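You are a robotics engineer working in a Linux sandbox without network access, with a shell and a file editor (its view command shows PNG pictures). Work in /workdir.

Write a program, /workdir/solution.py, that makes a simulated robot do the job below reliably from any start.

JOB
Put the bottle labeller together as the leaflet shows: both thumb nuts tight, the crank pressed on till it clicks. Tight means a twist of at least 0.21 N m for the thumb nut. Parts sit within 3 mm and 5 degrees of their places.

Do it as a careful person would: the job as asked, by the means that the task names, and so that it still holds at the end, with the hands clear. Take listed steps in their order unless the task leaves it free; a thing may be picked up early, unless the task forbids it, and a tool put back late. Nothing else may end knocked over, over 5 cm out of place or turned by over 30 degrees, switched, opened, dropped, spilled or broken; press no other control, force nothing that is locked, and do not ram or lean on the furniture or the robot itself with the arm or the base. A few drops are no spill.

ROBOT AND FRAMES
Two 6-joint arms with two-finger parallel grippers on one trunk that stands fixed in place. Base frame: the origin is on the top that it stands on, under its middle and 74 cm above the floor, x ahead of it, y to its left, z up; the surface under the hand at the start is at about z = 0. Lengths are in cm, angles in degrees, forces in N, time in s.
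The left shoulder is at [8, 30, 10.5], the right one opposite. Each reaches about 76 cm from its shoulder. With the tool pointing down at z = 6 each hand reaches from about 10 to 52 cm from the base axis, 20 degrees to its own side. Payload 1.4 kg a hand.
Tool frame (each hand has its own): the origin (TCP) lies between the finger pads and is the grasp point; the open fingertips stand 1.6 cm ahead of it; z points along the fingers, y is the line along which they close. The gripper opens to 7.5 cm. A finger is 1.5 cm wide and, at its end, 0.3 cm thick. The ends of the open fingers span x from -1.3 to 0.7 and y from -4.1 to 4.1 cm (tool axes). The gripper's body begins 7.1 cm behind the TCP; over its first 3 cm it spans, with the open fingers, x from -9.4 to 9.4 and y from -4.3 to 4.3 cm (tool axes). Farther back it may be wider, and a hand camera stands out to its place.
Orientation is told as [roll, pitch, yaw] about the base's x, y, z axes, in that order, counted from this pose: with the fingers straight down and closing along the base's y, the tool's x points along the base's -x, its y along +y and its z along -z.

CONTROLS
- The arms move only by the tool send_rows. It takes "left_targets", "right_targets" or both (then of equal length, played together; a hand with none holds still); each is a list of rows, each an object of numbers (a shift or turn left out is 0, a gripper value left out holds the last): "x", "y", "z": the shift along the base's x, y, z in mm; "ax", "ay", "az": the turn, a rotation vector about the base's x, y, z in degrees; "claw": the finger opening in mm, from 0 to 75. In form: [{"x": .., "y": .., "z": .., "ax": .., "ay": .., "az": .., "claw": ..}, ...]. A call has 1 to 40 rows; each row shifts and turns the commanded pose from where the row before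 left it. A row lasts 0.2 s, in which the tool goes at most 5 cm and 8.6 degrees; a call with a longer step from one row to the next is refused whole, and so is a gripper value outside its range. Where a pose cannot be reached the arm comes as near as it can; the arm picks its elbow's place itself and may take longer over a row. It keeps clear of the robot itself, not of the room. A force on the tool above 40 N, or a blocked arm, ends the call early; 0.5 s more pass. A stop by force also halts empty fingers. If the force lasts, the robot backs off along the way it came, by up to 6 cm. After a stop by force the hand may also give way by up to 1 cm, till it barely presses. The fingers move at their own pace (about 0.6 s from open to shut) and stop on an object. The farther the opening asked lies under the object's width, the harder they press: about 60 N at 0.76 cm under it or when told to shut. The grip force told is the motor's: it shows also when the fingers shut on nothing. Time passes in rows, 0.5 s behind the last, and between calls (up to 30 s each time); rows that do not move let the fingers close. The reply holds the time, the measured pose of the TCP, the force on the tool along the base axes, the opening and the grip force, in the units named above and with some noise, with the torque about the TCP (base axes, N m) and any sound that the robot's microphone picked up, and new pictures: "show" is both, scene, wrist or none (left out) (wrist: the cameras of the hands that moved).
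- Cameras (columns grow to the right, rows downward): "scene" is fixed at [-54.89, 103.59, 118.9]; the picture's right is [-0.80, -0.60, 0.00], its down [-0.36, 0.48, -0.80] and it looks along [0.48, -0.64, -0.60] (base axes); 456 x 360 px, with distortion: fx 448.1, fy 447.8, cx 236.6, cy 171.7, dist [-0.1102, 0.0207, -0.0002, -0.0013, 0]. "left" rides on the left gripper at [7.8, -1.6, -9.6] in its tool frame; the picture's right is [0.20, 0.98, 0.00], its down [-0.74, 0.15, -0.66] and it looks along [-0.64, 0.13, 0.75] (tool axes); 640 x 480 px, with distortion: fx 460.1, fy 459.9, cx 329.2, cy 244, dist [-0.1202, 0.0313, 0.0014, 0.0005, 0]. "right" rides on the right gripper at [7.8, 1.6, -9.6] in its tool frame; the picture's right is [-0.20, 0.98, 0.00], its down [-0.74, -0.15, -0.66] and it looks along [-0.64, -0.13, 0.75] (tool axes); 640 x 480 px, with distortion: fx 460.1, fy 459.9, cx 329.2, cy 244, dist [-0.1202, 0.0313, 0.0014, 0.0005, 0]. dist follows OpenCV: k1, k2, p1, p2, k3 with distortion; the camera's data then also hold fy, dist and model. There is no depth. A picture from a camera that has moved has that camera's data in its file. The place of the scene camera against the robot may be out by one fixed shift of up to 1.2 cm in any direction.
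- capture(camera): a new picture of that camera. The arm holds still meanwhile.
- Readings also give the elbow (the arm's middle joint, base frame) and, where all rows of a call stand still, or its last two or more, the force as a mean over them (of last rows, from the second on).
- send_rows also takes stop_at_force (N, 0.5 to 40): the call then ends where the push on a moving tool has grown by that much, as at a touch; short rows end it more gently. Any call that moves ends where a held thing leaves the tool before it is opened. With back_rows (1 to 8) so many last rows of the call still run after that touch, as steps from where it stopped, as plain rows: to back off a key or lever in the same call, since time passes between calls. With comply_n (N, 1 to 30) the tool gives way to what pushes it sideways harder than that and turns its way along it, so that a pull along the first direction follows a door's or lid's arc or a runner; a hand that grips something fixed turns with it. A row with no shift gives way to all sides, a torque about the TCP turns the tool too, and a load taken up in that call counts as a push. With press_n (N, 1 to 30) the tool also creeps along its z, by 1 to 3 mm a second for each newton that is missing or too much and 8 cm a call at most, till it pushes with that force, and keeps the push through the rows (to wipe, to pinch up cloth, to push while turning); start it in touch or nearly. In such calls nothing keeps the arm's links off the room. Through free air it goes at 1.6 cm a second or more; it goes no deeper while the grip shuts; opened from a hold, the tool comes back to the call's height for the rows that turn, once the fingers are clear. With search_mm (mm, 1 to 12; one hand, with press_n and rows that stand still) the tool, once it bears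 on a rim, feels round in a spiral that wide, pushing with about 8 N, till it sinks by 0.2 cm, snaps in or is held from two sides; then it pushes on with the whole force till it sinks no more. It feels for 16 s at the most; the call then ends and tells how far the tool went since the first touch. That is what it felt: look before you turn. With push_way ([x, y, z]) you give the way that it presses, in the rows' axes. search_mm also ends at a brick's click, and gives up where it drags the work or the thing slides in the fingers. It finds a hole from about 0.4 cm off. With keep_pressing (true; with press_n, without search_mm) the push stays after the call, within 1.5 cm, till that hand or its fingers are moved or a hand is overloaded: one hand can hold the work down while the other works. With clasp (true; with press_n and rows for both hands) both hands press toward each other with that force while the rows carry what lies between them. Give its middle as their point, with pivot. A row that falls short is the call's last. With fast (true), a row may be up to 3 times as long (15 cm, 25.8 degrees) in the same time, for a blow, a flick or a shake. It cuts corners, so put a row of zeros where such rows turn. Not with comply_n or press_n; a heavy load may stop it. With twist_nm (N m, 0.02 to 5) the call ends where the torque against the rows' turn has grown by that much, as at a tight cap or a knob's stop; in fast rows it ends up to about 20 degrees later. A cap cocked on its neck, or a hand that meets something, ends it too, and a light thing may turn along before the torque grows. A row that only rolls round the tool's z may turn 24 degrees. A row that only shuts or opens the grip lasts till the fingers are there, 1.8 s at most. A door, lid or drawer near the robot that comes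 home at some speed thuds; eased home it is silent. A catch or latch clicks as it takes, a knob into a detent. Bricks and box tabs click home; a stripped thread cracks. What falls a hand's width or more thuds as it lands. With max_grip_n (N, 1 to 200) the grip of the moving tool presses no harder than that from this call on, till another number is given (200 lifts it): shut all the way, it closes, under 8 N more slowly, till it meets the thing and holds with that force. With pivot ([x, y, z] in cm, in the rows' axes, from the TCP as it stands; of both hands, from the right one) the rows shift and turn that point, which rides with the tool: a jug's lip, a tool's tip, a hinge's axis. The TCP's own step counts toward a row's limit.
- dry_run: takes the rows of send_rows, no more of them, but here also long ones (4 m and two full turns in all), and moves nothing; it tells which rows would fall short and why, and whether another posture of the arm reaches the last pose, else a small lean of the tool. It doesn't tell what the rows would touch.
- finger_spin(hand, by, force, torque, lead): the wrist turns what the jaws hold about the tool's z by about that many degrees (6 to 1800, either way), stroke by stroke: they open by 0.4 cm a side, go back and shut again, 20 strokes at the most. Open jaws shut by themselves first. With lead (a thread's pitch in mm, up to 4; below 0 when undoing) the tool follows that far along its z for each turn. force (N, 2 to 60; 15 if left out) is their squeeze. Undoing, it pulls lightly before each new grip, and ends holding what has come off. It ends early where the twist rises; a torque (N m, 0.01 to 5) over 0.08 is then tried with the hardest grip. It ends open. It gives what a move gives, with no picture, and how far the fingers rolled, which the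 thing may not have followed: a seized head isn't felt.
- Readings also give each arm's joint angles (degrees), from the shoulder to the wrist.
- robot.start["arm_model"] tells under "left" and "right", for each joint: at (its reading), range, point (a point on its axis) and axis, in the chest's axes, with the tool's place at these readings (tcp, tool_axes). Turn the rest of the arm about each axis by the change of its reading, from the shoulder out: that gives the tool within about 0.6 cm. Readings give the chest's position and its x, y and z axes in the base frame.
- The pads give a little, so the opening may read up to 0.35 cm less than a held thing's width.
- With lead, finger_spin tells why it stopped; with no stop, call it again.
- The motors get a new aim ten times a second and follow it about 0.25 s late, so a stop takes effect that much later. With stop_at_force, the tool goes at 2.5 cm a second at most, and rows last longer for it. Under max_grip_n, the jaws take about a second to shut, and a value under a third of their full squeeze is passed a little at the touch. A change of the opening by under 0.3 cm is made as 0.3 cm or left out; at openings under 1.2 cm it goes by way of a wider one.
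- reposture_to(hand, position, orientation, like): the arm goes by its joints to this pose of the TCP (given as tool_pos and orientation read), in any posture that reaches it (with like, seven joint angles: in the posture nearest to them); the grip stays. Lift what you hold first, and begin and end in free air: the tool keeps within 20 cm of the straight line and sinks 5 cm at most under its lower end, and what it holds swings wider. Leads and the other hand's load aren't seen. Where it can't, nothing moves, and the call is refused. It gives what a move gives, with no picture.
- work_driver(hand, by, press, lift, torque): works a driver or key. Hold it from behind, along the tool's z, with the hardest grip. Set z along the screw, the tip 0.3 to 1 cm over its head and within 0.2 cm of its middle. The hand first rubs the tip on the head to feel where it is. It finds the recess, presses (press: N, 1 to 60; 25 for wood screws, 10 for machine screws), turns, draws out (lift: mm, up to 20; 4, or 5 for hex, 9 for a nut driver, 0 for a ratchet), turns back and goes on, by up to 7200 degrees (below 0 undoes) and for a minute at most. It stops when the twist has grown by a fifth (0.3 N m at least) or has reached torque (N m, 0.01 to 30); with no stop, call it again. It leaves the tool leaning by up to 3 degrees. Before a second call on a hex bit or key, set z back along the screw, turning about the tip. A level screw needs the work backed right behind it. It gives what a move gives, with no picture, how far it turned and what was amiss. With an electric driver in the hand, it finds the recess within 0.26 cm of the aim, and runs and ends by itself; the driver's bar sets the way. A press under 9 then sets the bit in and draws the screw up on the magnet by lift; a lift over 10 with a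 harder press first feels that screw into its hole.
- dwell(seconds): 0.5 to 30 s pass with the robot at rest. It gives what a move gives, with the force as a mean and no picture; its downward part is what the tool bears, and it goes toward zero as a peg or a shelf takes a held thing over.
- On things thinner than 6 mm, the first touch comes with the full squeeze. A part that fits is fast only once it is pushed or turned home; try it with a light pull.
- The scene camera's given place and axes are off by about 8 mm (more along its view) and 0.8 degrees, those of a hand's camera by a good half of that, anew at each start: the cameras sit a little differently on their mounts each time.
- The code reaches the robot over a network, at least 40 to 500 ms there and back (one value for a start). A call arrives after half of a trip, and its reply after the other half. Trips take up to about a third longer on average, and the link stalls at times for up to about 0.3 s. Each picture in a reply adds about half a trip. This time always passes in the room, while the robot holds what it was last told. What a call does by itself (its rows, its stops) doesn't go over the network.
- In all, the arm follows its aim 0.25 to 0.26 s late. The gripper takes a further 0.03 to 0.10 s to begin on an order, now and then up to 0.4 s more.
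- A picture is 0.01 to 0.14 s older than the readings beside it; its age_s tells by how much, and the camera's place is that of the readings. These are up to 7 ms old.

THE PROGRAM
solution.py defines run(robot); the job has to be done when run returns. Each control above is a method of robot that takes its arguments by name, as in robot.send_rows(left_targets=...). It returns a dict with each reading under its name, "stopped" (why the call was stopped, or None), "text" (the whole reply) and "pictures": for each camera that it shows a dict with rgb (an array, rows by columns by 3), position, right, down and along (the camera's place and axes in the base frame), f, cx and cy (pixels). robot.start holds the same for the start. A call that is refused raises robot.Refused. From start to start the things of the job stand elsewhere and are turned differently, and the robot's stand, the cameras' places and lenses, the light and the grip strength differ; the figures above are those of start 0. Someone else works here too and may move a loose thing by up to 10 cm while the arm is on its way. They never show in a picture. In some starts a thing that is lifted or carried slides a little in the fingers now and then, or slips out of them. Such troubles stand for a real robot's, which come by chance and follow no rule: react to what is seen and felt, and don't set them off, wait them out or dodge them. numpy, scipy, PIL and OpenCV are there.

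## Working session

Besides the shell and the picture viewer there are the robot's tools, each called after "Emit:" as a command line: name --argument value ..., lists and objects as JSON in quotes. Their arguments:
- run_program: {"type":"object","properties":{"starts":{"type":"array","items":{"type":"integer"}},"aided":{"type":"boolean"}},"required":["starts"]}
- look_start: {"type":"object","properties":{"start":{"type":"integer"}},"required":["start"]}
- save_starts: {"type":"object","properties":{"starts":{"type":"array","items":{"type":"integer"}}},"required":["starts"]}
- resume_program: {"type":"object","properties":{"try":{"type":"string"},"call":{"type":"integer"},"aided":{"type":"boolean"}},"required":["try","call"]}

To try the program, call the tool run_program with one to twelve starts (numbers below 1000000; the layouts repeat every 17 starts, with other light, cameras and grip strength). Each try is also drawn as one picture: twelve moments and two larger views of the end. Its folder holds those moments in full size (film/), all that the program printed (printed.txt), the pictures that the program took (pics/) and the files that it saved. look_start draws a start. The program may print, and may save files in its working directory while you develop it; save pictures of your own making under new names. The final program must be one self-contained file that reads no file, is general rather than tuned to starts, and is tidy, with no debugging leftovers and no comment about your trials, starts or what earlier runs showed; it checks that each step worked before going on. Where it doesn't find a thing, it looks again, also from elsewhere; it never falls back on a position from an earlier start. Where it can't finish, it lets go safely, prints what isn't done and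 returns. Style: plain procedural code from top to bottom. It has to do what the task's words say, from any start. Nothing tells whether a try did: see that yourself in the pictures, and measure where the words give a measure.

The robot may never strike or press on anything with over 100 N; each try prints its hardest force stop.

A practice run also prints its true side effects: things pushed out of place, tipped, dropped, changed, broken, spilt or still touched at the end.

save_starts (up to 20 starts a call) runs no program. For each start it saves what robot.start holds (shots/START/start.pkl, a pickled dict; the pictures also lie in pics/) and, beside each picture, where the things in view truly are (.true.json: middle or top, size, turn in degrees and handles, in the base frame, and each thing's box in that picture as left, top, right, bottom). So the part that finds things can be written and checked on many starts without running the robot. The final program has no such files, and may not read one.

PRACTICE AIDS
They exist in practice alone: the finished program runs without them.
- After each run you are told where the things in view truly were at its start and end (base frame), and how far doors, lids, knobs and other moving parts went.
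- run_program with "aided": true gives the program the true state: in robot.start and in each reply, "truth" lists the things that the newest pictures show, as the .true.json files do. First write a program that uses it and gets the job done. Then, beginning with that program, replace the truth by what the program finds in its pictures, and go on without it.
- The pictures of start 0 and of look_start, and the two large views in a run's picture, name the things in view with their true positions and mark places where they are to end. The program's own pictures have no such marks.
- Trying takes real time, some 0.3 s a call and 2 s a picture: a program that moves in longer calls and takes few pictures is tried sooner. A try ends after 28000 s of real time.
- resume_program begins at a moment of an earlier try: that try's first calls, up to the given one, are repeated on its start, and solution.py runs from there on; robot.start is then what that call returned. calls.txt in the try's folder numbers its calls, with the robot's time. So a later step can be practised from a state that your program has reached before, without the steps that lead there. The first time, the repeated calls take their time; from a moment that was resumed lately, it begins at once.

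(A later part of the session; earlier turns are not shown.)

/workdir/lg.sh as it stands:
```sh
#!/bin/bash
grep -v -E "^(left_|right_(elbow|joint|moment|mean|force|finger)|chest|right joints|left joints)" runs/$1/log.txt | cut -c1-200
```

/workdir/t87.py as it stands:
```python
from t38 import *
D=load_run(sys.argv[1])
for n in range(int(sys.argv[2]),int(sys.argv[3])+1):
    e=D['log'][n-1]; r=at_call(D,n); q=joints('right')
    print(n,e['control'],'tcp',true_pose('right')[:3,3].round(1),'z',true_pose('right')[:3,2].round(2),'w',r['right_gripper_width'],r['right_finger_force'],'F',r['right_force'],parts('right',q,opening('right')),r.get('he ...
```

Emit:
run_program --starts '[1111,1112,1113,1114,1115,1116,1117,1122,1126,1137]'

```text
start 1111: the program ran to its end; ended at 2253 s after 991 calls; force stops 0; side effects: none; picture: runs/033_start1111/film.png
truly, at the start (base frame, cm): reel plate middle [42.3, 19.9, 1.9], turned 75.0 degrees; label reel middle [20.9, 25.9, 3.1], turned 166.0 degrees; reel cover middle [39.4, 7.8, 1.9], turned -93.0 degrees; guide roller middle [26.7, -41.8, 3.3], turned -168.0 degrees; guide roller middle [48.4, -39.9, 2.5], turned 166.0 degrees; press roller middle [32.7, -38.3, 3.3], turned 4.0 degrees; bridge bar middle [23.2, -44.3, 2.0], turned -82.0 degrees; peel plate middle [41.1, -52.8, 3.6], turned -82.0 degrees; winding spool middle [41.2, -36.7, 3.5], turned -99.0 degrees; thumb nut middle [20.7, 5.4, 1.5], turned -60.0 degrees; thumb nut middle [30.3, 6.1, 1.5], turned 90.0 degrees; crank middle [35.6, -52.0, 1.8], turned 65.0 degrees; parts board middle [33.0, 15.2, 0.4], turned -93.0 degrees; parts board middle [32.4, -45.0, 1.1], turned -82.0 degrees
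truly, at the end (base frame, cm): reel plate middle [36.2, -7.8, 2.7], turned 18.0 degrees; label reel middle [36.2, -7.8, 4.2], turned -165.0 degrees; reel cover middle [36.3, -7.8, 7.0], turned -108.0 degrees; guide roller middle [29.5, -14.6, 4.1], turned -91.0 degrees; guide roller middle [29.5, -18.2, 4.1], turned -103.0 degrees; press roller middle [29.5, -25.4, 4.1], turned 94.0 degrees; bridge bar middle [29.5, -20.0, 7.2], turned 90.0 degrees; peel plate middle [36.5, -26.0, 4.5], turned 0.0 degrees; winding spool middle [38.0, -19.4, 4.3], turned -90.0 degrees; thumb nut middle [29.5, -21.8, 8.3], turned 63.0 degrees; thumb nut middle [36.3, -7.8, 8.8], turned -151.0 degrees; crank middle [39.8, -19.5, 9.3], turned -90.0 degrees; parts board middle [32.4, -45.0, 1.1], turned -82.0 degrees; labeller deck middle [34.5, -15.0, 4.8], turned -90.0 degrees; parts board middle [33.0, 15.2, 0.4], turned -93.0 degrees; leaflet middle [58.2, -11.9, 13.3], turned -90.0 degrees
The thumb nut 1 is tight at 0.40 N m.
The thumb nut 2 is tight at 0.41 N m.
The labeller is put together.
real 1614 s, cpu 126 s, 275 MB, 991 calls, 168 pics

start 1112: the program ran to its end; ended at 1981 s after 983 calls; force stops 0; side effects: none; picture: runs/033_start1112/film.png
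truly, at the start (base frame, cm): reel plate middle [39.3, 27.6, 1.9], turned -20.0 degrees; label reel middle [22.0, 8.1, 3.1], turned 83.0 degrees; reel cover middle [22.1, 24.0, 1.9], turned -15.0 degrees; guide roller middle [25.7, -54.4, 3.3], turned -164.0 degrees; guide roller middle [31.3, -29.1, 2.0], turned -143.0 degrees; press roller middle [36.3, -59.9, 1.6], turned 0.0 degrees; bridge bar middle [23.2, -42.8, 2.0], turned -87.0 degrees; peel plate middle [40.3, -52.9, 3.6], turned -87.0 degrees; winding spool middle [41.7, -37.5, 3.5], turned -123.0 degrees; thumb nut middle [32.6, 5.8, 1.5], turned 44.0 degrees; thumb nut middle [28.7, 11.2, 1.5], turned -115.0 degrees; crank middle [35.8, -44.3, 1.8], turned 60.0 degrees; parts board middle [33.2, 17.0, 0.4], turned -90.0 degrees; parts board middle [32.3, -44.3, 1.1], turned -87.0 degrees; leaflet middle [59.6, -7.7, 13.3], turned -93.0 degrees; labeller deck middle [34.5, -15.0, 4.8], turned -90.0 degrees
truly, at the end (base frame, cm): reel plate middle [36.3, -7.8, 2.7], turned -20.0 degrees; label reel middle [36.3, -7.8, 4.2], turned 53.0 degrees; reel cover middle [36.3, -7.9, 7.0], turned 30.0 degrees; press roller middle [29.5, -25.4, 4.1], turned -91.0 degrees; bridge bar middle [29.5, -19.9, 7.2], turned 90.0 degrees; peel plate middle [36.4, -26.0, 4.5], turned 0.0 degrees; winding spool middle [38.0, -19.5, 4.3], turned -90.0 degrees; thumb nut middle [29.5, -21.8, 8.3], turned 80.0 degrees; thumb nut middle [36.3, -7.8, 8.8], turned 164.0 degrees; crank middle [39.8, -19.5, 9.3], turned -90.0 degrees; parts board middle [32.3, -44.3, 1.1], turned -87.0 degrees; labeller deck middle [34.5, -15.0, 4.8], turned -90.0 degrees; parts board middle [33.2, 17.0, 0.4], turned -90.0 degrees
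The thumb nut 1 is tight at 0.38 N m.
The thumb nut 2 is tight at 0.41 N m.
The labeller is put together.
real 1534 s, cpu 129 s, 272 MB, 983 calls, 158 pics

start 1113: the program ran to its end; ended at 2276 s after 1009 calls; force stops 0; side effects: none; picture: runs/033_start1113/film.png
truly, at the start (base frame, cm): reel plate middle [36.8, 26.1, 1.9], turned -74.0 degrees; label reel middle [25.6, 26.1, 3.1], turned 156.0 degrees; reel cover middle [42.2, 12.4, 1.9], turned -13.0 degrees; guide roller middle [35.8, -29.2, 2.4], turned 9.0 degrees; bridge bar middle [25.5, -42.0, 2.0], turned -90.0 degrees; winding spool middle [48.6, -49.7, 3.3], turned 180.0 degrees; thumb nut middle [27.0, 17.1, 1.5], turned 99.0 degrees; crank middle [43.3, -40.6, 1.8], turned 133.0 degrees; labeller deck middle [34.5, -15.0, 4.8], turned -90.0 degrees; parts board middle [34.5, 15.2, 0.4], turned -83.0 degrees; parts board middle [34.5, -44.0, 1.1], turned -90.0 degrees; leaflet middle [60.3, -8.6, 13.3], turned -91.0 degrees
truly, at the end (base frame, cm): reel plate middle [36.2, -7.8, 2.7], turned -89.0 degrees; label reel middle [36.2, -7.8, 4.2], turned 66.0 degrees; reel cover middle [36.3, -7.9, 7.0], turned -29.0 degrees; guide roller middle [29.5, -14.7, 4.1], turned -60.0 degrees; press roller middle [29.5, -25.4, 4.1], turned 127.0 degrees; bridge bar middle [29.5, -20.0, 7.2], turned 90.0 degrees; peel plate middle [36.5, -26.0, 4.5], turned 0.0 degrees; winding spool middle [38.0, -19.5, 4.3], turned 175.0 degrees; thumb nut middle [29.5, -21.8, 8.3], turned 73.0 degrees; thumb nut middle [36.3, -7.8, 8.8], turned 48.0 degrees; crank middle [39.8, -19.5, 9.3], turned -90.0 degrees; parts board middle [34.5, -44.0, 1.1], turned -90.0 degrees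; labeller deck middle [34.5, -15.0, 4.8], turned -90.0 degrees; parts board middle [34.5, 15.2, 0.4], turned -83.0 degrees
The thumb nut 1 is tight at 0.40 N m.
The thumb nut 2 is tight at 0.40 N m.
The labeller is put together.
real 1657 s, cpu 168 s, 272 MB, 1009 calls, 170 pics

start 1114: the program ran to its end; ended at 2038 s after 1021 calls; force stops 0; side effects: none; picture: runs/033_start1114/film.png
truly, at the start (base frame, cm): reel plate middle [39.6, 26.2, 1.8], turned -129.0 degrees; label reel middle [21.5, 20.2, 3.1], turned 17.0 degrees; reel cover middle [41.2, 9.3, 1.9], turned -50.0 degrees; guide roller middle [29.3, -37.9, 3.3], turned -6.0 degrees; guide roller middle [51.0, -40.6, 1.1], turned -89.0 degrees; press roller middle [36.9, -50.7, 3.3], turned 127.0 degrees; bridge bar middle [25.5, -42.0, 2.0], turned -90.0 degrees; peel plate middle [42.0, -53.0, 3.6], turned -90.0 degrees; winding spool middle [40.3, -38.4, 3.5], turned 159.0 degrees; thumb nut middle [27.5, 13.2, 1.5], turned 90.0 degrees; thumb nut middle [30.9, 7.9, 1.5], turned -80.0 degrees; crank middle [40.5, -31.1, 1.4], turned -6.0 degrees; parts board middle [34.5, -44.0, 1.1], turned -90.0 degrees; parts board middle [33.4, 12.6, 0.4], turned -92.0 degrees; leaflet middle [58.4, 1.0, 13.3], turned -89.0 degrees; labeller deck middle [34.5, -15.0, 4.8], turned -90.0 degrees
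truly, at the end (base frame, cm): reel plate middle [36.3, -7.8, 2.7], turned 100.0 degrees; label reel middle [36.3, -7.9, 4.2], turned -57.0 degrees; reel cover middle [36.3, -7.9, 7.0], turned -64.0 degrees; guide roller middle [29.5, -14.6, 4.1], turned 56.0 degrees; guide roller middle [29.5, -18.2, 4.1], turned -105.0 degrees; press roller middle [29.5, -25.4, 4.1], turned -127.0 degrees; bridge bar middle [29.5, -19.9, 7.2], turned 91.0 degrees; peel plate middle [36.5, -26.0, 4.5], turned 1.0 degrees; winding spool middle [38.0, -19.5, 4.3], turned 179.0 degrees; thumb nut middle [29.5, -21.8, 8.3], turned -5.0 degrees; crank middle [39.8, -19.5, 9.3], turned -90.0 degrees; parts board middle [34.5, -44.0, 1.1], turned -90.0 degrees; labeller deck middle [34.5, -15.0, 4.8], turned -90.0 degrees; parts board middle [33.4, 12.5, 0.4], turned -92.0 degrees
The thumb nut 1 is tight at 0.41 N m.
The thumb nut 2 is tight at 0.44 N m.
The labeller is put together.
real 1573 s, cpu 133 s, 273 MB, 1021 calls, 163 pics

start 1115: the program ran to its end; ended at 2175 s after 1100 calls; force stops 0; side effects: none; picture: runs/033_start1115/film.png
truly, at the start (base frame, cm): reel plate middle [38.6, 23.3, 1.9], turned -132.0 degrees; label reel middle [22.7, 12.6, 3.1], turned 105.0 degrees; reel cover middle [45.6, 5.6, 1.9], turned -5.0 degrees; guide roller middle [28.2, -28.9, 2.1], turned -7.0 degrees; guide roller middle [17.2, -42.2, 1.1], turned -89.0 degrees; press roller middle [30.9, -51.4, 3.3], turned -46.0 degrees; bridge bar middle [25.5, -42.0, 2.0], turned -90.0 degrees; peel plate middle [42.0, -53.0, 3.6], turned -90.0 degrees; winding spool middle [48.8, -35.8, 3.2], turned 40.0 degrees; thumb nut middle [25.6, 0.6, 1.2], turned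 44.0 degrees; thumb nut middle [34.5, 0.5, 1.1], turned -70.0 degrees; crank middle [37.5, -50.3, 1.8], turned -48.0 degrees; parts board middle [34.5, 14.0, 0.4], turned -90.0 degrees; parts board middle [34.5, -44.0, 1.1], turned -90.0 degrees; leaflet middle [61.1, 3.2, 13.3], turned -90.0 degrees; labeller deck middle [34.5, -15.0, 4.8], turned -90.0 degrees
truly, at the end (base frame, cm): reel plate middle [36.2, -7.8, 2.7], turned 177.0 degrees; reel cover middle [36.3, -7.9, 7.0], turned -20.0 degrees; press roller middle [29.5, -25.4, 4.1], turned 104.0 degrees; bridge bar middle [29.6, -19.9, 7.2], turned 90.0 degrees; peel plate middle [36.5, -25.9, 4.5], turned 0.0 degrees; winding spool middle [38.1, -19.5, 4.3], turned 0.0 degrees; thumb nut middle [29.5, -21.8, 8.3], turned -25.0 degrees; thumb nut middle [36.3, -7.8, 8.8], turned -63.0 degrees; crank middle [39.8, -19.5, 9.3], turned -92.0 degrees; parts board middle [33.5, -42.0, 1.1], turned -82.0 degrees; labeller deck middle [34.5, -15.0, 4.8], turned -90.0 degrees; parts board middle [34.5, 14.0, 0.4], turned -90.0 degrees
The thumb nut 1 is tight at 0.37 N m.
The thumb nut 2 is tight at 0.38 N m.
The labeller is put together.
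real 1677 s, cpu 182 s, 283 MB, 1100 calls, 183 pics

start 1116: the program ran to its end; ended at 2835 s after 1221 calls; force stops 0; side effects: none; picture: runs/033_start1116/film.png
truly, at the start (base frame, cm): reel plate middle [22.3, 10.9, 1.9], turned 172.0 degrees; label reel middle [22.8, 22.1, 2.8], turned -96.0 degrees; reel cover middle [40.9, -1.3, 1.9], turned -85.0 degrees; guide roller middle [48.2, -55.3, 1.1], turned 96.0 degrees; guide roller middle [31.1, -52.2, 3.3], turned 151.0 degrees; press roller middle [29.0, -58.2, 3.3], turned 37.0 degrees; bridge bar middle [22.5, -46.0, 2.0], turned -88.0 degrees; peel plate middle [39.4, -56.3, 3.6], turned -88.0 degrees; winding spool middle [42.3, -38.1, 3.5], turned -52.0 degrees; thumb nut middle [29.0, -1.2, 1.5], turned 97.0 degrees; crank middle [44.9, -48.8, 1.5], turned 9.0 degrees; parts board middle [31.5, -47.6, 1.1], turned -88.0 degrees; parts board middle [29.6, 8.1, 0.4], turned -90.0 degrees; labeller deck middle [34.5, -20.0, 4.8], turned -90.0 degrees; leaflet middle [58.2, -10.3, 13.3], turned -94.0 degrees
truly, at the end (base frame, cm): reel plate middle [36.3, -12.8, 2.7], turned 97.0 degrees; label reel middle [36.3, -12.9, 4.2], turned -79.0 degrees; reel cover middle [36.3, -12.9, 7.0], turned -83.0 degrees; guide roller middle [29.5, -23.1, 4.1], turned 29.0 degrees; guide roller middle [29.6, -19.6, 4.1], turned -121.0 degrees; press roller middle [29.5, -30.4, 4.1], turned 170.0 degrees; bridge bar middle [29.5, -24.9, 7.2], turned 90.0 degrees; peel plate middle [36.5, -31.0, 4.5], turned 0.0 degrees; winding spool middle [38.0, -24.5, 4.3], turned 0.0 degrees; thumb nut middle [29.5, -26.8, 8.3], turned 132.0 degrees; thumb nut middle [36.3, -12.8,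 8.8], turned -41.0 degrees; crank middle [39.8, -24.5, 9.3], turned -91.0 degrees; parts board middle [31.5, -47.6, 1.1], turned -88.0 degrees; labeller deck middle [34.5, -20.0, 4.8], turned -90.0 degrees; leaflet middle [58.5, -10.4, 13.3], turned -94.0 degrees; parts board middle [29.6, 8.1, 0.4], turned -90.0 degrees
the right hand was stopped on its way
The thumb nut 1 is tight at 0.38 N m.
The thumb nut 2 is tight at 0.37 N m.
the peel plate slides down beside its place
the right hand was stopped on its way
the peel plate has moved too far in the fingers
The labeller is put together.
real 1919 s, cpu 231 s, 276 MB, 1221 calls, 209 pics

start 1117: the program ran to its end; ended at 2103 s after 957 calls; force stops 0; side effects: none; picture: runs/033_start1117/film.png
truly, at the start (base frame, cm): reel plate middle [42.5, 24.8, 1.9], turned -82.0 degrees; label reel middle [21.9, 23.1, 2.8], turned 94.0 degrees; reel cover middle [44.1, 11.7, 1.9], turned -160.0 degrees; guide roller middle [32.9, -38.4, 3.3], turned 26.0 degrees; guide roller middle [35.7, -57.8, 2.5], turned -31.0 degrees; press roller middle [30.4, -51.8, 3.3], turned -45.0 degrees; bridge bar middle [26.2, -41.5, 2.0], turned -88.0 degrees; peel plate middle [43.0, -52.0, 3.6], turned -88.0 degrees; winding spool middle [41.3, -32.7, 3.5], turned 18.0 degrees; thumb nut middle [20.7, 7.4, 0.7], turned -153.0 degrees; crank middle [40.7, -42.0, 1.8], turned -139.0 degrees; parts board middle [36.2, 14.8, 0.4], turned -88.0 degrees; parts board middle [35.2, -43.2, 1.1], turned -88.0 degrees; leaflet middle [61.8, -6.6, 13.3], turned -90.0 degrees; labeller deck middle [34.5, -15.0, 4.8], turned -90.0 degrees
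truly, at the end (base frame, cm): press roller middle [29.5, -25.4, 4.1], turned 61.0 degrees; bridge bar middle [29.4, -20.0, 7.2], turned 90.0 degrees; peel plate middle [36.5, -26.0, 4.5], turned 0.0 degrees; winding spool middle [38.0, -19.5, 4.3], turned 0.0 degrees; thumb nut middle [29.5, -21.8, 8.3], turned -136.0 degrees; crank middle [39.8, -19.5, 9.3], turned -90.0 degrees; parts board middle [35.2, -43.2, 1.1], turned -88.0 degrees; labeller deck middle [34.5, -15.0, 4.8], turned -90.0 degrees; parts board middle [36.2, 14.8, 0.4], turned -88.0 degrees
The thumb nut 1 is tight at 0.40 N m.
The thumb nut 2 is tight at 0.40 N m.
The labeller is put together.
real 1546 s, cpu 148 s, 283 MB, 957 calls, 158 pics

start 1122: the program ran to its end; ended at 2117 s after 1075 calls; force stops 0; side effects: none; picture: runs/033_start1122/film.png
truly, at the start (base frame, cm): reel plate middle [48.3, 25.6, 1.8], turned -165.0 degrees; label reel middle [24.9, 24.9, 3.1], turned -79.0 degrees; reel cover middle [45.1, 11.8, 1.9], turned -1.0 degrees; guide roller middle [33.8, -33.8, 3.3], turned -133.0 degrees; guide roller middle [48.4, -41.1, 2.5], turned -111.0 degrees; press roller middle [23.8, -55.2, 3.3], turned -72.0 degrees; bridge bar middle [23.6, -43.7, 2.0], turned -87.0 degrees; peel plate middle [40.6, -53.9, 3.6], turned -87.0 degrees; winding spool middle [35.4, -42.9, 3.5], turned -169.0 degrees; thumb nut middle [20.8, 17.4, 0.8], turned 156.0 degrees; thumb nut middle [38.7, 28.3, 1.2], turned 111.0 degrees; crank middle [45.9, -57.9, 1.5], turned -98.0 degrees; parts board middle [32.7, -45.3, 1.1], turned -87.0 degrees; parts board middle [34.5, 14.9, 0.4], turned -92.0 degrees; labeller deck middle [34.5, -15.0, 4.8], turned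 -90.0 degrees; leaflet middle [60.9, -6.9, 13.3], turned -89.0 degrees
truly, at the end (base frame, cm): reel plate middle [36.3, -7.9, 2.7], turned 153.0 degrees; label reel middle [36.3, -7.8, 4.2], turned -169.0 degrees; reel cover middle [36.4, -7.8, 7.0], turned -26.0 degrees; guide roller middle [29.6, -14.6, 4.1], turned -88.0 degrees; guide roller middle [29.6, -18.2, 4.1], turned -20.0 degrees; press roller middle [29.5, -25.4, 4.1], turned 89.0 degrees; bridge bar middle [29.5, -19.9, 7.2], turned 91.0 degrees; peel plate middle [36.5, -26.0, 4.5], turned 0.0 degrees; winding spool middle [38.0, -19.5, 4.3], turned -89.0 degrees; thumb nut middle [36.3, -7.8, 8.8], turned -50.0 degrees; thumb nut middle [29.5, -21.8, 8.3], turned -25.0 degrees; crank middle [39.8, -19.5, 9.3], turned -90.0 degrees; parts board middle [32.7, -45.3, 1.1], turned -87.0 degrees; labeller deck middle [34.5, -15.0, 4.8], turned -90.0 degrees; parts board middle [34.6, 14.7, 0.4], turned -91.0 degrees
The thumb nut 1 is tight at 0.38 N m.
The thumb nut 2 is tight at 0.37 N m.
The labeller is put together.
real 1589 s, cpu 164 s, 283 MB, 1075 calls, 173 pics

start 1126: the program ran to its end; ended at 1979 s after 1024 calls; force stops 0; side effects: none; picture: runs/033_start1126/film.png
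truly, at the start (base frame, cm): reel plate middle [47.1, 26.7, 1.8], turned 167.0 degrees; label reel middle [27.9, 25.6, 3.1], turned 147.0 degrees; reel cover middle [34.2, 7.4, 1.9], turned 88.0 degrees; guide roller middle [34.9, -59.5, 1.1], turned 179.0 degrees; guide roller middle [40.9, -29.2, 2.0], turned -123.0 degrees; press roller middle [42.1, -41.4, 3.3], turned -39.0 degrees; bridge bar middle [25.2, -42.0, 2.0], turned -91.0 degrees; peel plate middle [41.6, -53.3, 3.6], turned -91.0 degrees; winding spool middle [26.2, -55.9, 3.5], turned -159.0 degrees; thumb nut middle [28.2, 15.5, 1.5], turned 179.0 degrees; thumb nut middle [21.1, 7.6, 1.5], turned -134.0 degrees; crank middle [45.0, -34.3, 1.8], turned 59.0 degrees; labeller deck middle [34.5, -15.0, 4.8], turned -90.0 degrees; parts board middle [34.2, -44.2, 1.1], turned -91.0 degrees; parts board middle [33.7, 13.5, 0.4], turned -93.0 degrees; leaflet middle [61.0, -7.5, 13.3], turned -90.0 degrees
truly, at the end (base frame, cm): reel plate middle [36.3, -7.9, 2.7], turned 35.0 degrees; reel cover middle [36.3, -7.9, 7.0], turned 59.0 degrees; press roller middle [29.5, -25.4, 4.1], turned 52.0 degrees; bridge bar middle [29.5, -20.0, 7.2], turned 90.0 degrees; peel plate middle [36.5, -26.0, 4.5], turned 0.0 degrees; winding spool middle [38.0, -19.5, 4.3], turned -87.0 degrees; thumb nut middle [36.3, -7.8, 8.8], turned 99.0 degrees; thumb nut middle [29.5, -21.8, 8.3], turned -141.0 degrees; crank middle [39.8, -19.5, 9.3], turned -89.0 degrees; parts board middle [34.2, -44.2, 1.1], turned -91.0 degrees; labeller deck middle [34.5, -15.0, 4.8], turned -90.0 degrees; parts board middle [33.7, 13.5, 0.4], turned -93.0 degrees
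The thumb nut 1 is tight at 0.44 N m.
The thumb nut 2 is tight at 0.43 N m.
The labeller is put together.
real 1646 s, cpu 161 s, 282 MB, 1024 calls, 163 pics

start 1137: the program ran to its end; ended at 1896 s after 1015 calls; force stops 0; side effects: none; picture: runs/033_start1137/film.png
truly, at the start (base frame, cm): reel plate middle [40.2, 25.5, 1.8], turned 135.0 degrees; label reel middle [24.2, 3.1, 3.1], turned 173.0 degrees; reel cover middle [35.5, 5.1, 1.9], turned -90.0 degrees; guide roller middle [36.8, -33.5, 3.3], turned 115.0 degrees; guide roller middle [37.0, -43.8, 3.3], turned -68.0 degrees; press roller middle [42.9, -59.6, 1.5], turned -16.0 degrees; bridge bar middle [26.3, -40.8, 2.0], turned -94.0 degrees; peel plate middle [42.0, -52.9, 3.6], turned -94.0 degrees; winding spool middle [43.7, -35.5, 3.5], turned -94.0 degrees; thumb nut middle [20.5, 13.9, 1.5], turned 44.0 degrees; thumb nut middle [20.9, 25.7, 0.8], turned -119.0 degrees; crank middle [25.7, -54.7, 1.5], turned -94.0 degrees; parts board middle [35.1, -43.4, 1.1], turned -94.0 degrees; parts board middle [28.7, 12.0, 0.4], turned -90.0 degrees; labeller deck middle [34.5, -15.0, 4.8], turned -90.0 degrees; leaflet middle [60.4, -6.2, 13.3], turned -85.0 degrees
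truly, at the end (base frame, cm): reel plate middle [36.4, -7.8, 2.7], turned 18.0 degrees; label reel middle [36.4, -7.8, 4.2], turned 142.0 degrees; reel cover middle [36.4, -7.8, 7.0], turned -105.0 degrees; guide roller middle [29.5, -18.2, 4.1], turned -171.0 degrees; guide roller middle [29.5, -14.6, 4.1], turned 6.0 degrees; press roller middle [29.5, -25.4, 4.1], turned -27.0 degrees; bridge bar middle [29.5, -19.9, 7.2], turned 90.0 degrees; peel plate middle [36.5, -26.0, 4.5], turned 1.0 degrees; winding spool middle [38.0, -19.4, 4.3], turned -90.0 degrees; thumb nut middle [36.3, -7.8, 8.8], turned -77.0 degrees; thumb nut middle [29.5, -21.8, 8.3], turned -166.0 degrees; crank middle [39.8, -19.5, 9.3], turned -90.0 degrees; parts board middle [35.1, -43.4, 1.1], turned -94.0 degrees; labeller deck middle [34.5, -15.0, 4.8], turned -90.0 degrees; parts board middle [28.7, 12.0, 0.4], turned -90.0 degrees
The thumb nut 1 is tight at 0.39 N m.
The thumb nut 2 is tight at 0.42 N m.
The labeller is put together.
real 1468 s, cpu 127 s, 274 MB, 1015 calls, 163 pics
```

```bash
cd /workdir; for r in 1111 1112 1113 1114 1115 1116 1117 1122 1126 1137; do echo == $r; ./lg.sh 033_start$r | grep -E " (trouble|search|again|hop|nearby|update) |heard|leant|stopped" | grep -v "torque\|'snap'" | cut -c1-170 | head -16; done; ./lg.sh 033_start1115 | grep -E "follow right|plan |closed|approach" | cut -c1-170 | sed -n 12,70p
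```

```text
== 1111
 222    528 nearby thumb nut 1 was=0.00 score=0.10 at=[23.84 5.45 1.69]
 236    574 search thumb nut 1 score=0.75 at=[39.26 5.16 0.71]
== 1112
== 1113
 271    599 again deck share=0.61 moved=[-3.5 -0.3 -0.9 -0.0 0.0 -0.3]
== 1114
== 1115
 910   1822 again right board share=0.80 moved=[-8.9 19.5 -0.6 -0.0 0.0 7.8]
 917   1850 nearby winding spool was=0.21 score=0.74 at=[48.53 -33.96 -0.03]
== 1116
 251 ! {'stopped': 'stopped in row 11 (right hand): the held thing left the tool; the commanded pose is now the measured one', 'stopped in row 11 (right hand)': 'the held
 251    574 trouble  text=the right hand was stopped on its way | stopped in row 11 (right hand): the held thing left the tool; the commanded pose is now the measured one
 270    628 search thumb nut 1 score=0.69 at=[45.17 -11.74 1.36]
 289 ! {'the right forearm leant on something, up to 5 N': ''}
 290 ! {'the right forearm leant on something, up to 4 N': ''}
 311    758 nearby thumb nut 1 was=0.17 score=0.66 at=[19.30 -15.74 -0.00]
 864   2065 trouble  text=the peel plate slides down beside its place | None
 885   2109 nearby peel plate was=0.24 score=0.64 at=[18.53 -11.32 0.46]
 905 ! {'stopped': 'stopped in row 27 (right hand): the held thing left the tool; the commanded pose is now the measured one', 'stopped in row 27 (right hand)': 'the held
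 905   2173 trouble  text=the right hand was stopped on its way | stopped in row 27 (right hand): the held thing left the tool; the commanded pose is now the measured one
 925   2218 search peel plate score=0.69 at=[13.12 -15.54 0.12]
 980   2381 trouble  text=the peel plate has moved too far in the fingers | None
== 1117
== 1122
== 1126
 823   1634 hop peel plate lead=-0.10 hop=[-0.10 0.02 0.00] height=0.13
== 1137
 945   1780 hop crank lead=0.01 hop=[-0.01 0.01 0.00] height=-0.11
 243    470 closed thumb nut 1 width=2.86 off=[0.03 -0.00 -0.13] force=34.70
 261    504 plan thumb nut 1 hand=right final=True pinch=False costs=[0.61 0.00 0.13] tilts=[6.01 6.00] at=[20.19 -15.01 0.89]
 266    512 approach thumb nut 1 score=0.65 moved=[0.2 0.7 0.4 -0.2 0.3 0.0] pic62
 273    520 closed thumb nut 1 width=2.89 off=[0.06 -0.00 -0.07] force=35.00
 306    574 approach thumb nut 1 score=0.72 moved=[-1.7 1.2 0.0 0.1 0.1 -0.0] pic68
 413    862 follow right board share=0.67 count=196 moved=[-0.9 -0.7 0.1 0.0 0.0 -0.0]
 413    862 plan guide roller 1 hand=right final=False pinch=True costs=[7.48 7.48 0.65] tilts=[16.84 16.84] at=[16.89 -42.28 1.36]
 419    884 approach guide roller 1 score=0.71 moved=[0.5 -1.5 -0.3 -0.0 0.1 0.0] pic75
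 426    891 closed guide roller 1 width=5.13 off=[-0.02 0.00 -0.05] force=46.80
 446    936 plan guide roller 1 hand=right final=True pinch=False costs=[0.63 1.30 1.30] tilts=[28.11 62.00] at=[15.90 -1.98 1.37]
 451    943 approach guide roller 1 score=0.75 moved=[1.2 -0.2 -0.4 0.1 0.0 -0.1] pic80
 458    951 closed guide roller 1 width=2.04 off=[0.00 -0.00 0.02] force=45.90
 503   1021 follow right board share=0.70 count=248 moved=[-0.1 -0.6 -0.5 -0.0 0.0 -0.3]
 503   1021 plan guide roller 2 hand=right final=True pinch=False costs=[1.82 2.71 1.09] tilts=[15.79 52.00] at=[28.04 -29.16 2.35]
 508   1027 approach guide roller 2 score=0.71 moved=[1.0 1.0 -0.9 -0.1 -0.0 0.0] pic89
 515   1035 closed guide roller 2 width=2.07 off=[-0.01 0.00 -0.38] force=46.80
 551   1085 follow right board share=0.59 count=176 moved=[0.2 -0.4 0.4 0.0 0.0 0.3]
 558   1115 follow right board share=0.90 count=255 moved=[-0.3 -1.1 -0.2 -0.0 -0.0 -0.1]
 558   1115 plan press roller hand=right final=True pinch=False costs=[0.15 0.27 0.63] tilts=[30.00 30.00] at=[30.56 -51.79 3.30]
 564   1129 approach press roller score=0.78 moved=[-0.5 -0.8 1.2 -0.2 0.2 0.0] pic98
 571   1136 closed press roller width=3.03 off=[0.02 0.00 -0.03] force=47.10
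 610   1195 follow right board share=0.71 count=284 moved=[-0.8 -0.4 1.0 0.0 0.0 0.0]
 617   1216 follow right board share=0.78 count=197 moved=[-1.0 -0.7 0.3 -0.0 -0.0 -0.3]
 617   1216 plan bridge bar hand=right final=True pinch=False costs=[0.46 0.41 0.00] tilts=[0.26 0.26] at=[25.11 -42.26 2.00]
 622   1223 approach bridge bar score=0.89 moved=[0.7 -0.3 -0.3 -0.2 0.0 -0.1] pic107
 629   1230 closed bridge bar width=2.52 off=[-0.08 0.00 -0.14] force=59.60
 659   1279 follow right board share=0.53 count=173 moved=[1.9 0.2 0.3 0.0 -0.0 0.3]
 666   1303 plan thumb nut 2 hand=right final=False pinch=False costs=[0.78 0.95 0.00] tilts=[49.55 0.26] at=[25.73 0.60 1.36]
 672   1323 approach thumb nut 2 score=0.72 moved=[0.2 0.1 0.3 -0.3 0.0 0.0] pic116
 679   1330 closed thumb nut 2 width=2.89 off=[-0.02 0.00 -0.03] force=34.30
 698   1365 plan thumb nut 2 hand=right final=True pinch=False costs=[0.48 0.00 0.13] tilts=[6.01 6.00] at=[20.15 -7.97 0.95]
 703   1376 approach thumb nut 2 score=0.67 moved=[-0.7 0.9 -0.0 -0.3 0.2 -0.0] pic121
 710   1384 closed thumb nut 2 width=2.89 off=[-0.02 -0.00 -0.17] force=34.20
 737   1423 follow right board share=0.75 count=303 moved=[-0.9 -0.9 -0.5 -0.0 0.0 -0.1]
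 743   1440 approach thumb nut 2 score=0.58 moved=[0.1 0.4 0.3 0.2 0.1 -0.0] pic127
 853   1731 follow right board share=0.88 count=208 moved=[-0.3 -1.6 0.6 -0.0 -0.0 -0.1]
 853   1731 plan peel plate hand=right final=True pinch=False costs=[0.77 0.16 0.50] tilts=[24.00 24.00] at=[41.68 -53.53 3.34]
 858   1736 approach peel plate score=0.70 moved=[-0.5 -1.0 2.2 -0.0 0.4 0.2] pic134
 865   1744 closed peel plate width=0.44 off=[0.05 -0.00 -0.07] force=59.30
 894   1782 follow right board share=0.21 count=233 moved=[-1.3 0.7 -0.3 -0.0 -0.0 -1.3]
 917   1850 follow right board share=0.78 count=237 moved=[0.5 0.1 0.9 0.0 -0.0 0.2]
 924   1876 follow right board share=0.74 count=242 moved=[0.4 0.1 -0.2 0.0 -0.0 0.0]
 924   1876 plan winding spool hand=right final=True pinch=False costs=[0.23 0.32 0.31] tilts=[15.00 15.00] at=[48.50 -34.03 2.70]
 929   1887 approach winding spool score=0.72 moved=[0.9 0.4 1.3 -0.1 -0.2 0.0] pic153
 936   1895 closed winding spool width=5.07 off=[0.04 -0.00 0.01] force=58.70
 973   1941 follow right board share=0.70 count=251 moved=[-1.9 0.2 0.9 -0.0 -0.0 -0.2]
 979   1959 follow right board share=0.79 count=203 moved=[-1.4 0.1 1.3 -0.0 -0.0 0.2]
 979   1959 plan crank hand=right final=False pinch=False costs=[0.74 0.72 0.31] tilts=[10.00 8.73] at=[37.17 -48.16 2.05]
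 984   1987 approach crank score=0.56 moved=[-0.3 0.1 -0.5 0.0 0.2 0.1] pic162
 991   1994 closed crank width=2.04 off=[0.08 0.00 0.00] force=58.80
1011   2033 plan crank hand=right final=True pinch=False costs=[1.18 0.74 2.50] tilts=[28.23 62.00] at=[18.96 -8.02 1.22]
1017   2054 approach crank score=0.64 moved=[-0.2 -0.7 0.7 -0.1 0.3 0.1] pic167
1024   2062 closed crank width=1.43 off=[-0.10 -0.00 0.05] force=59.40
1059   2114 approach crank score=0.59 moved=[-0.3 0.4 -0.2 0.2 0.1 -0.2] pic173
1066   2121 closed crank width=2.28 off=[0.01 0.00 -0.13] force=58.90
1093   2154 follow right board share=0.77 count=269 moved=[-1.1 0.7 0.3 -0.0 -0.0 -0.3]
1099   2168 follow right board share=0.77 count=359 moved=[-1.7 0.4 0.4 0.0 -0.0 -0.0]
```

```bash
cd /workdir && ls && wc -l src/* && python t87.py 033_start1115 858 872
```

```text
b84.pkl
ba.pkl
build.sh
dev.py
drop.py
e1.py
e90.py
ed.py
eps
explore2.py
explore_head.py
fake.py
final.py
final_v1.py
hooks.py
kin.py
layouts.py
lg.sh
mc.sh
mkE.py
mkS.py
mont.py
only.py
pics
plan_views.py
resume.py
runs
sba.py
sh.py
shots
show_truth.py
solution.py
src
src_v1
src_v10
src_v11
src_v2
src_v3
src_v4
src_v5
src_v6
src_v7
src_v8
src_v9
start0
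t1.py
t10.py
t11.py
t12.py
t13.py
t14.py
t15.py
t16.py
t17.py
t18.py
t19.py
t2.py
t20.py
t21.py
t21b.py
t22.py
t23.py
t24.py
t25.py
t26.py
t27.py
t28.py
t29.py
t3.py
t30.py
t31.py
t32.py
t33.py
t34.py
t35.py
t36.py
t37.py
t38.py
t39.py
t4.py
t40.py
t41.py
t42.py
t43.py
t44.py
t45.py
t46.py
t47.py
t48.py
t49.py
t5.py
t50.py
t51.py
t52.py
t53.py
t54.py
t55.py
t56.py
t57.py
t58.py
t59.py
t6.py
t60.py
t61.py
t62.py
t63.py
t64.py
t65.py
t66.py
t67.py
t68.py
t69.py
t7.py
t70.py
t71.py
t72.py
t73.py
t74.py
t75.py
t76.py
t77.py
t78.py
t8.py
t80.py
t81.py
t82.py
t83.py
t84.py
t85.py
t86.py
t87.py
t88.py
t89.py
t9.py
views.txt
vis0.py
vis1.py
    25 src/00_head.py
   145 src/10_arm.py
    79 src/20_shapes.py
   137 src/30_space.py
   165 src/40_moves.py
   244 src/50_seeing.py
   304 src/60_finding.py
   274 src/70_looking.py
   270 src/80_planning.py
   492 src/85_handling.py
  2135 total
858 capture tcp [ 41.6 -53.2   8.1] z [-0.01 -0.4  -0.91] w 2.24 0.0 F [-2.9, 1.4, -0.7] {'room': 0.5, 'peel plate': 0.9, 'motors room': 1.5} None 
859 send_rows tcp [ 41.6 -53.2   8. ] z [-0.01 -0.4  -0.92] w 2.24 0.1 F [-1.6, 0.7, 0.3] {'room': 0.5, 'peel plate': 0.8, 'motors room': 1.5} None 
860 send_rows tcp [ 41.8 -53.3   7.7] z [-0.   -0.41 -0.91] w 2.24 0.1 F [0.9, 0.5, 0.7] {'room': 0.4, 'peel plate': 0.8, 'motors room': 1.5} None 
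861 send_rows tcp [ 41.7 -53.3   7. ] z [-0.   -0.41 -0.91] w 2.24 0.1 F [1.2, -0.1, 0.6] {'room': 0.4, 'holders': 3.5, 'peel plate': 0.8, 'crank': 3.5, 'motors room': 1.4} None 
862 send_rows tcp [ 41.6 -53.3   6.5] z [-0.   -0.41 -0.91] w 2.24 0.1 F [0.6, -0.1, 1.1] {'room': 0.5, 'right board': 4.0, 'holders': 3.0, 'peel plate': 0.8, 'crank': 3.0, 'motors room': 1.5} None 
863 send_rows tcp [ 41.7 -53.4   6.4] z [ 0.   -0.41 -0.91] w 2.24 0.1 F [0.7, -0.5, 1.1] {'room': 0.4, 'right board': 3.9, 'holders': 2.9, 'peel plate': 0.8, 'crank': 2.9, 'motors room': 1.5} None 
864 send_rows tcp [ 41.6 -53.4   6. ] z [ 0.   -0.41 -0.91] w 2.24 0.0 F [-1.8, 1.0, -0.1] {'room': 0.4, 'right board': 3.5, 'holders': 2.6, 'peel plate': 0.8, 'crank': 2.6, 'motors room': 1.4} None 
865 send_rows tcp [ 41.6 -53.4   6. ] z [-0.   -0.41 -0.91] w 0.44 59.3 F [-0.6, 0.7, 0.4] {'room': 0.4, 'right board': 3.5, 'holders': 2.5, 'peel plate': -0.1, 'crank': 3.0, 'motors room': 1.4} None 
866 send_rows tcp [ 41.6 -53.3   7.2] z [-0.   -0.4  -0.91] w 0.44 59.3 F [-2.4, 1.1, -1.9] {'room': 0.4, 'holders': 3.7, 'peel plate': -0.1, 'crank': 3.9, 'motors room': 1.4} None 
867 send_rows tcp [ 35.7 -26.3   9.7] z [ 0.39 -0.01 -0.92] w 0.44 59.0 F [2.7, -0.4, 0.6] {} None 
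868 send_rows tcp [ 35.8 -26.2   9.7] z [ 0.4  -0.01 -0.92] w 0.44 59.1 F [0.8, -0.5, 0.0] {} None 
869 send_rows tcp [ 36.3 -26.2   9.7] z [ 0.41 -0.   -0.91] w 0.44 59.4 F [0.7, 0.0, 0.3] {} None 
870 capture tcp [ 36.3 -26.2   9.7] z [ 0.41 -0.   -0.91] w 0.44 59.4 F [0.7, 0.0, 0.3] {} None 
871 send_rows tcp [ 36.2 -26.1   9.6] z [ 0.41 -0.01 -0.91] w 0.44 59.2 F [-0.2, 0.5, 0.4] {} None 
872 send_rows tcp [ 36.1 -26.2   9.1] z [ 0.41 -0.01 -0.91] w 0.44 59.2 F [0.6, 0.2, 0.1] {} None 
```

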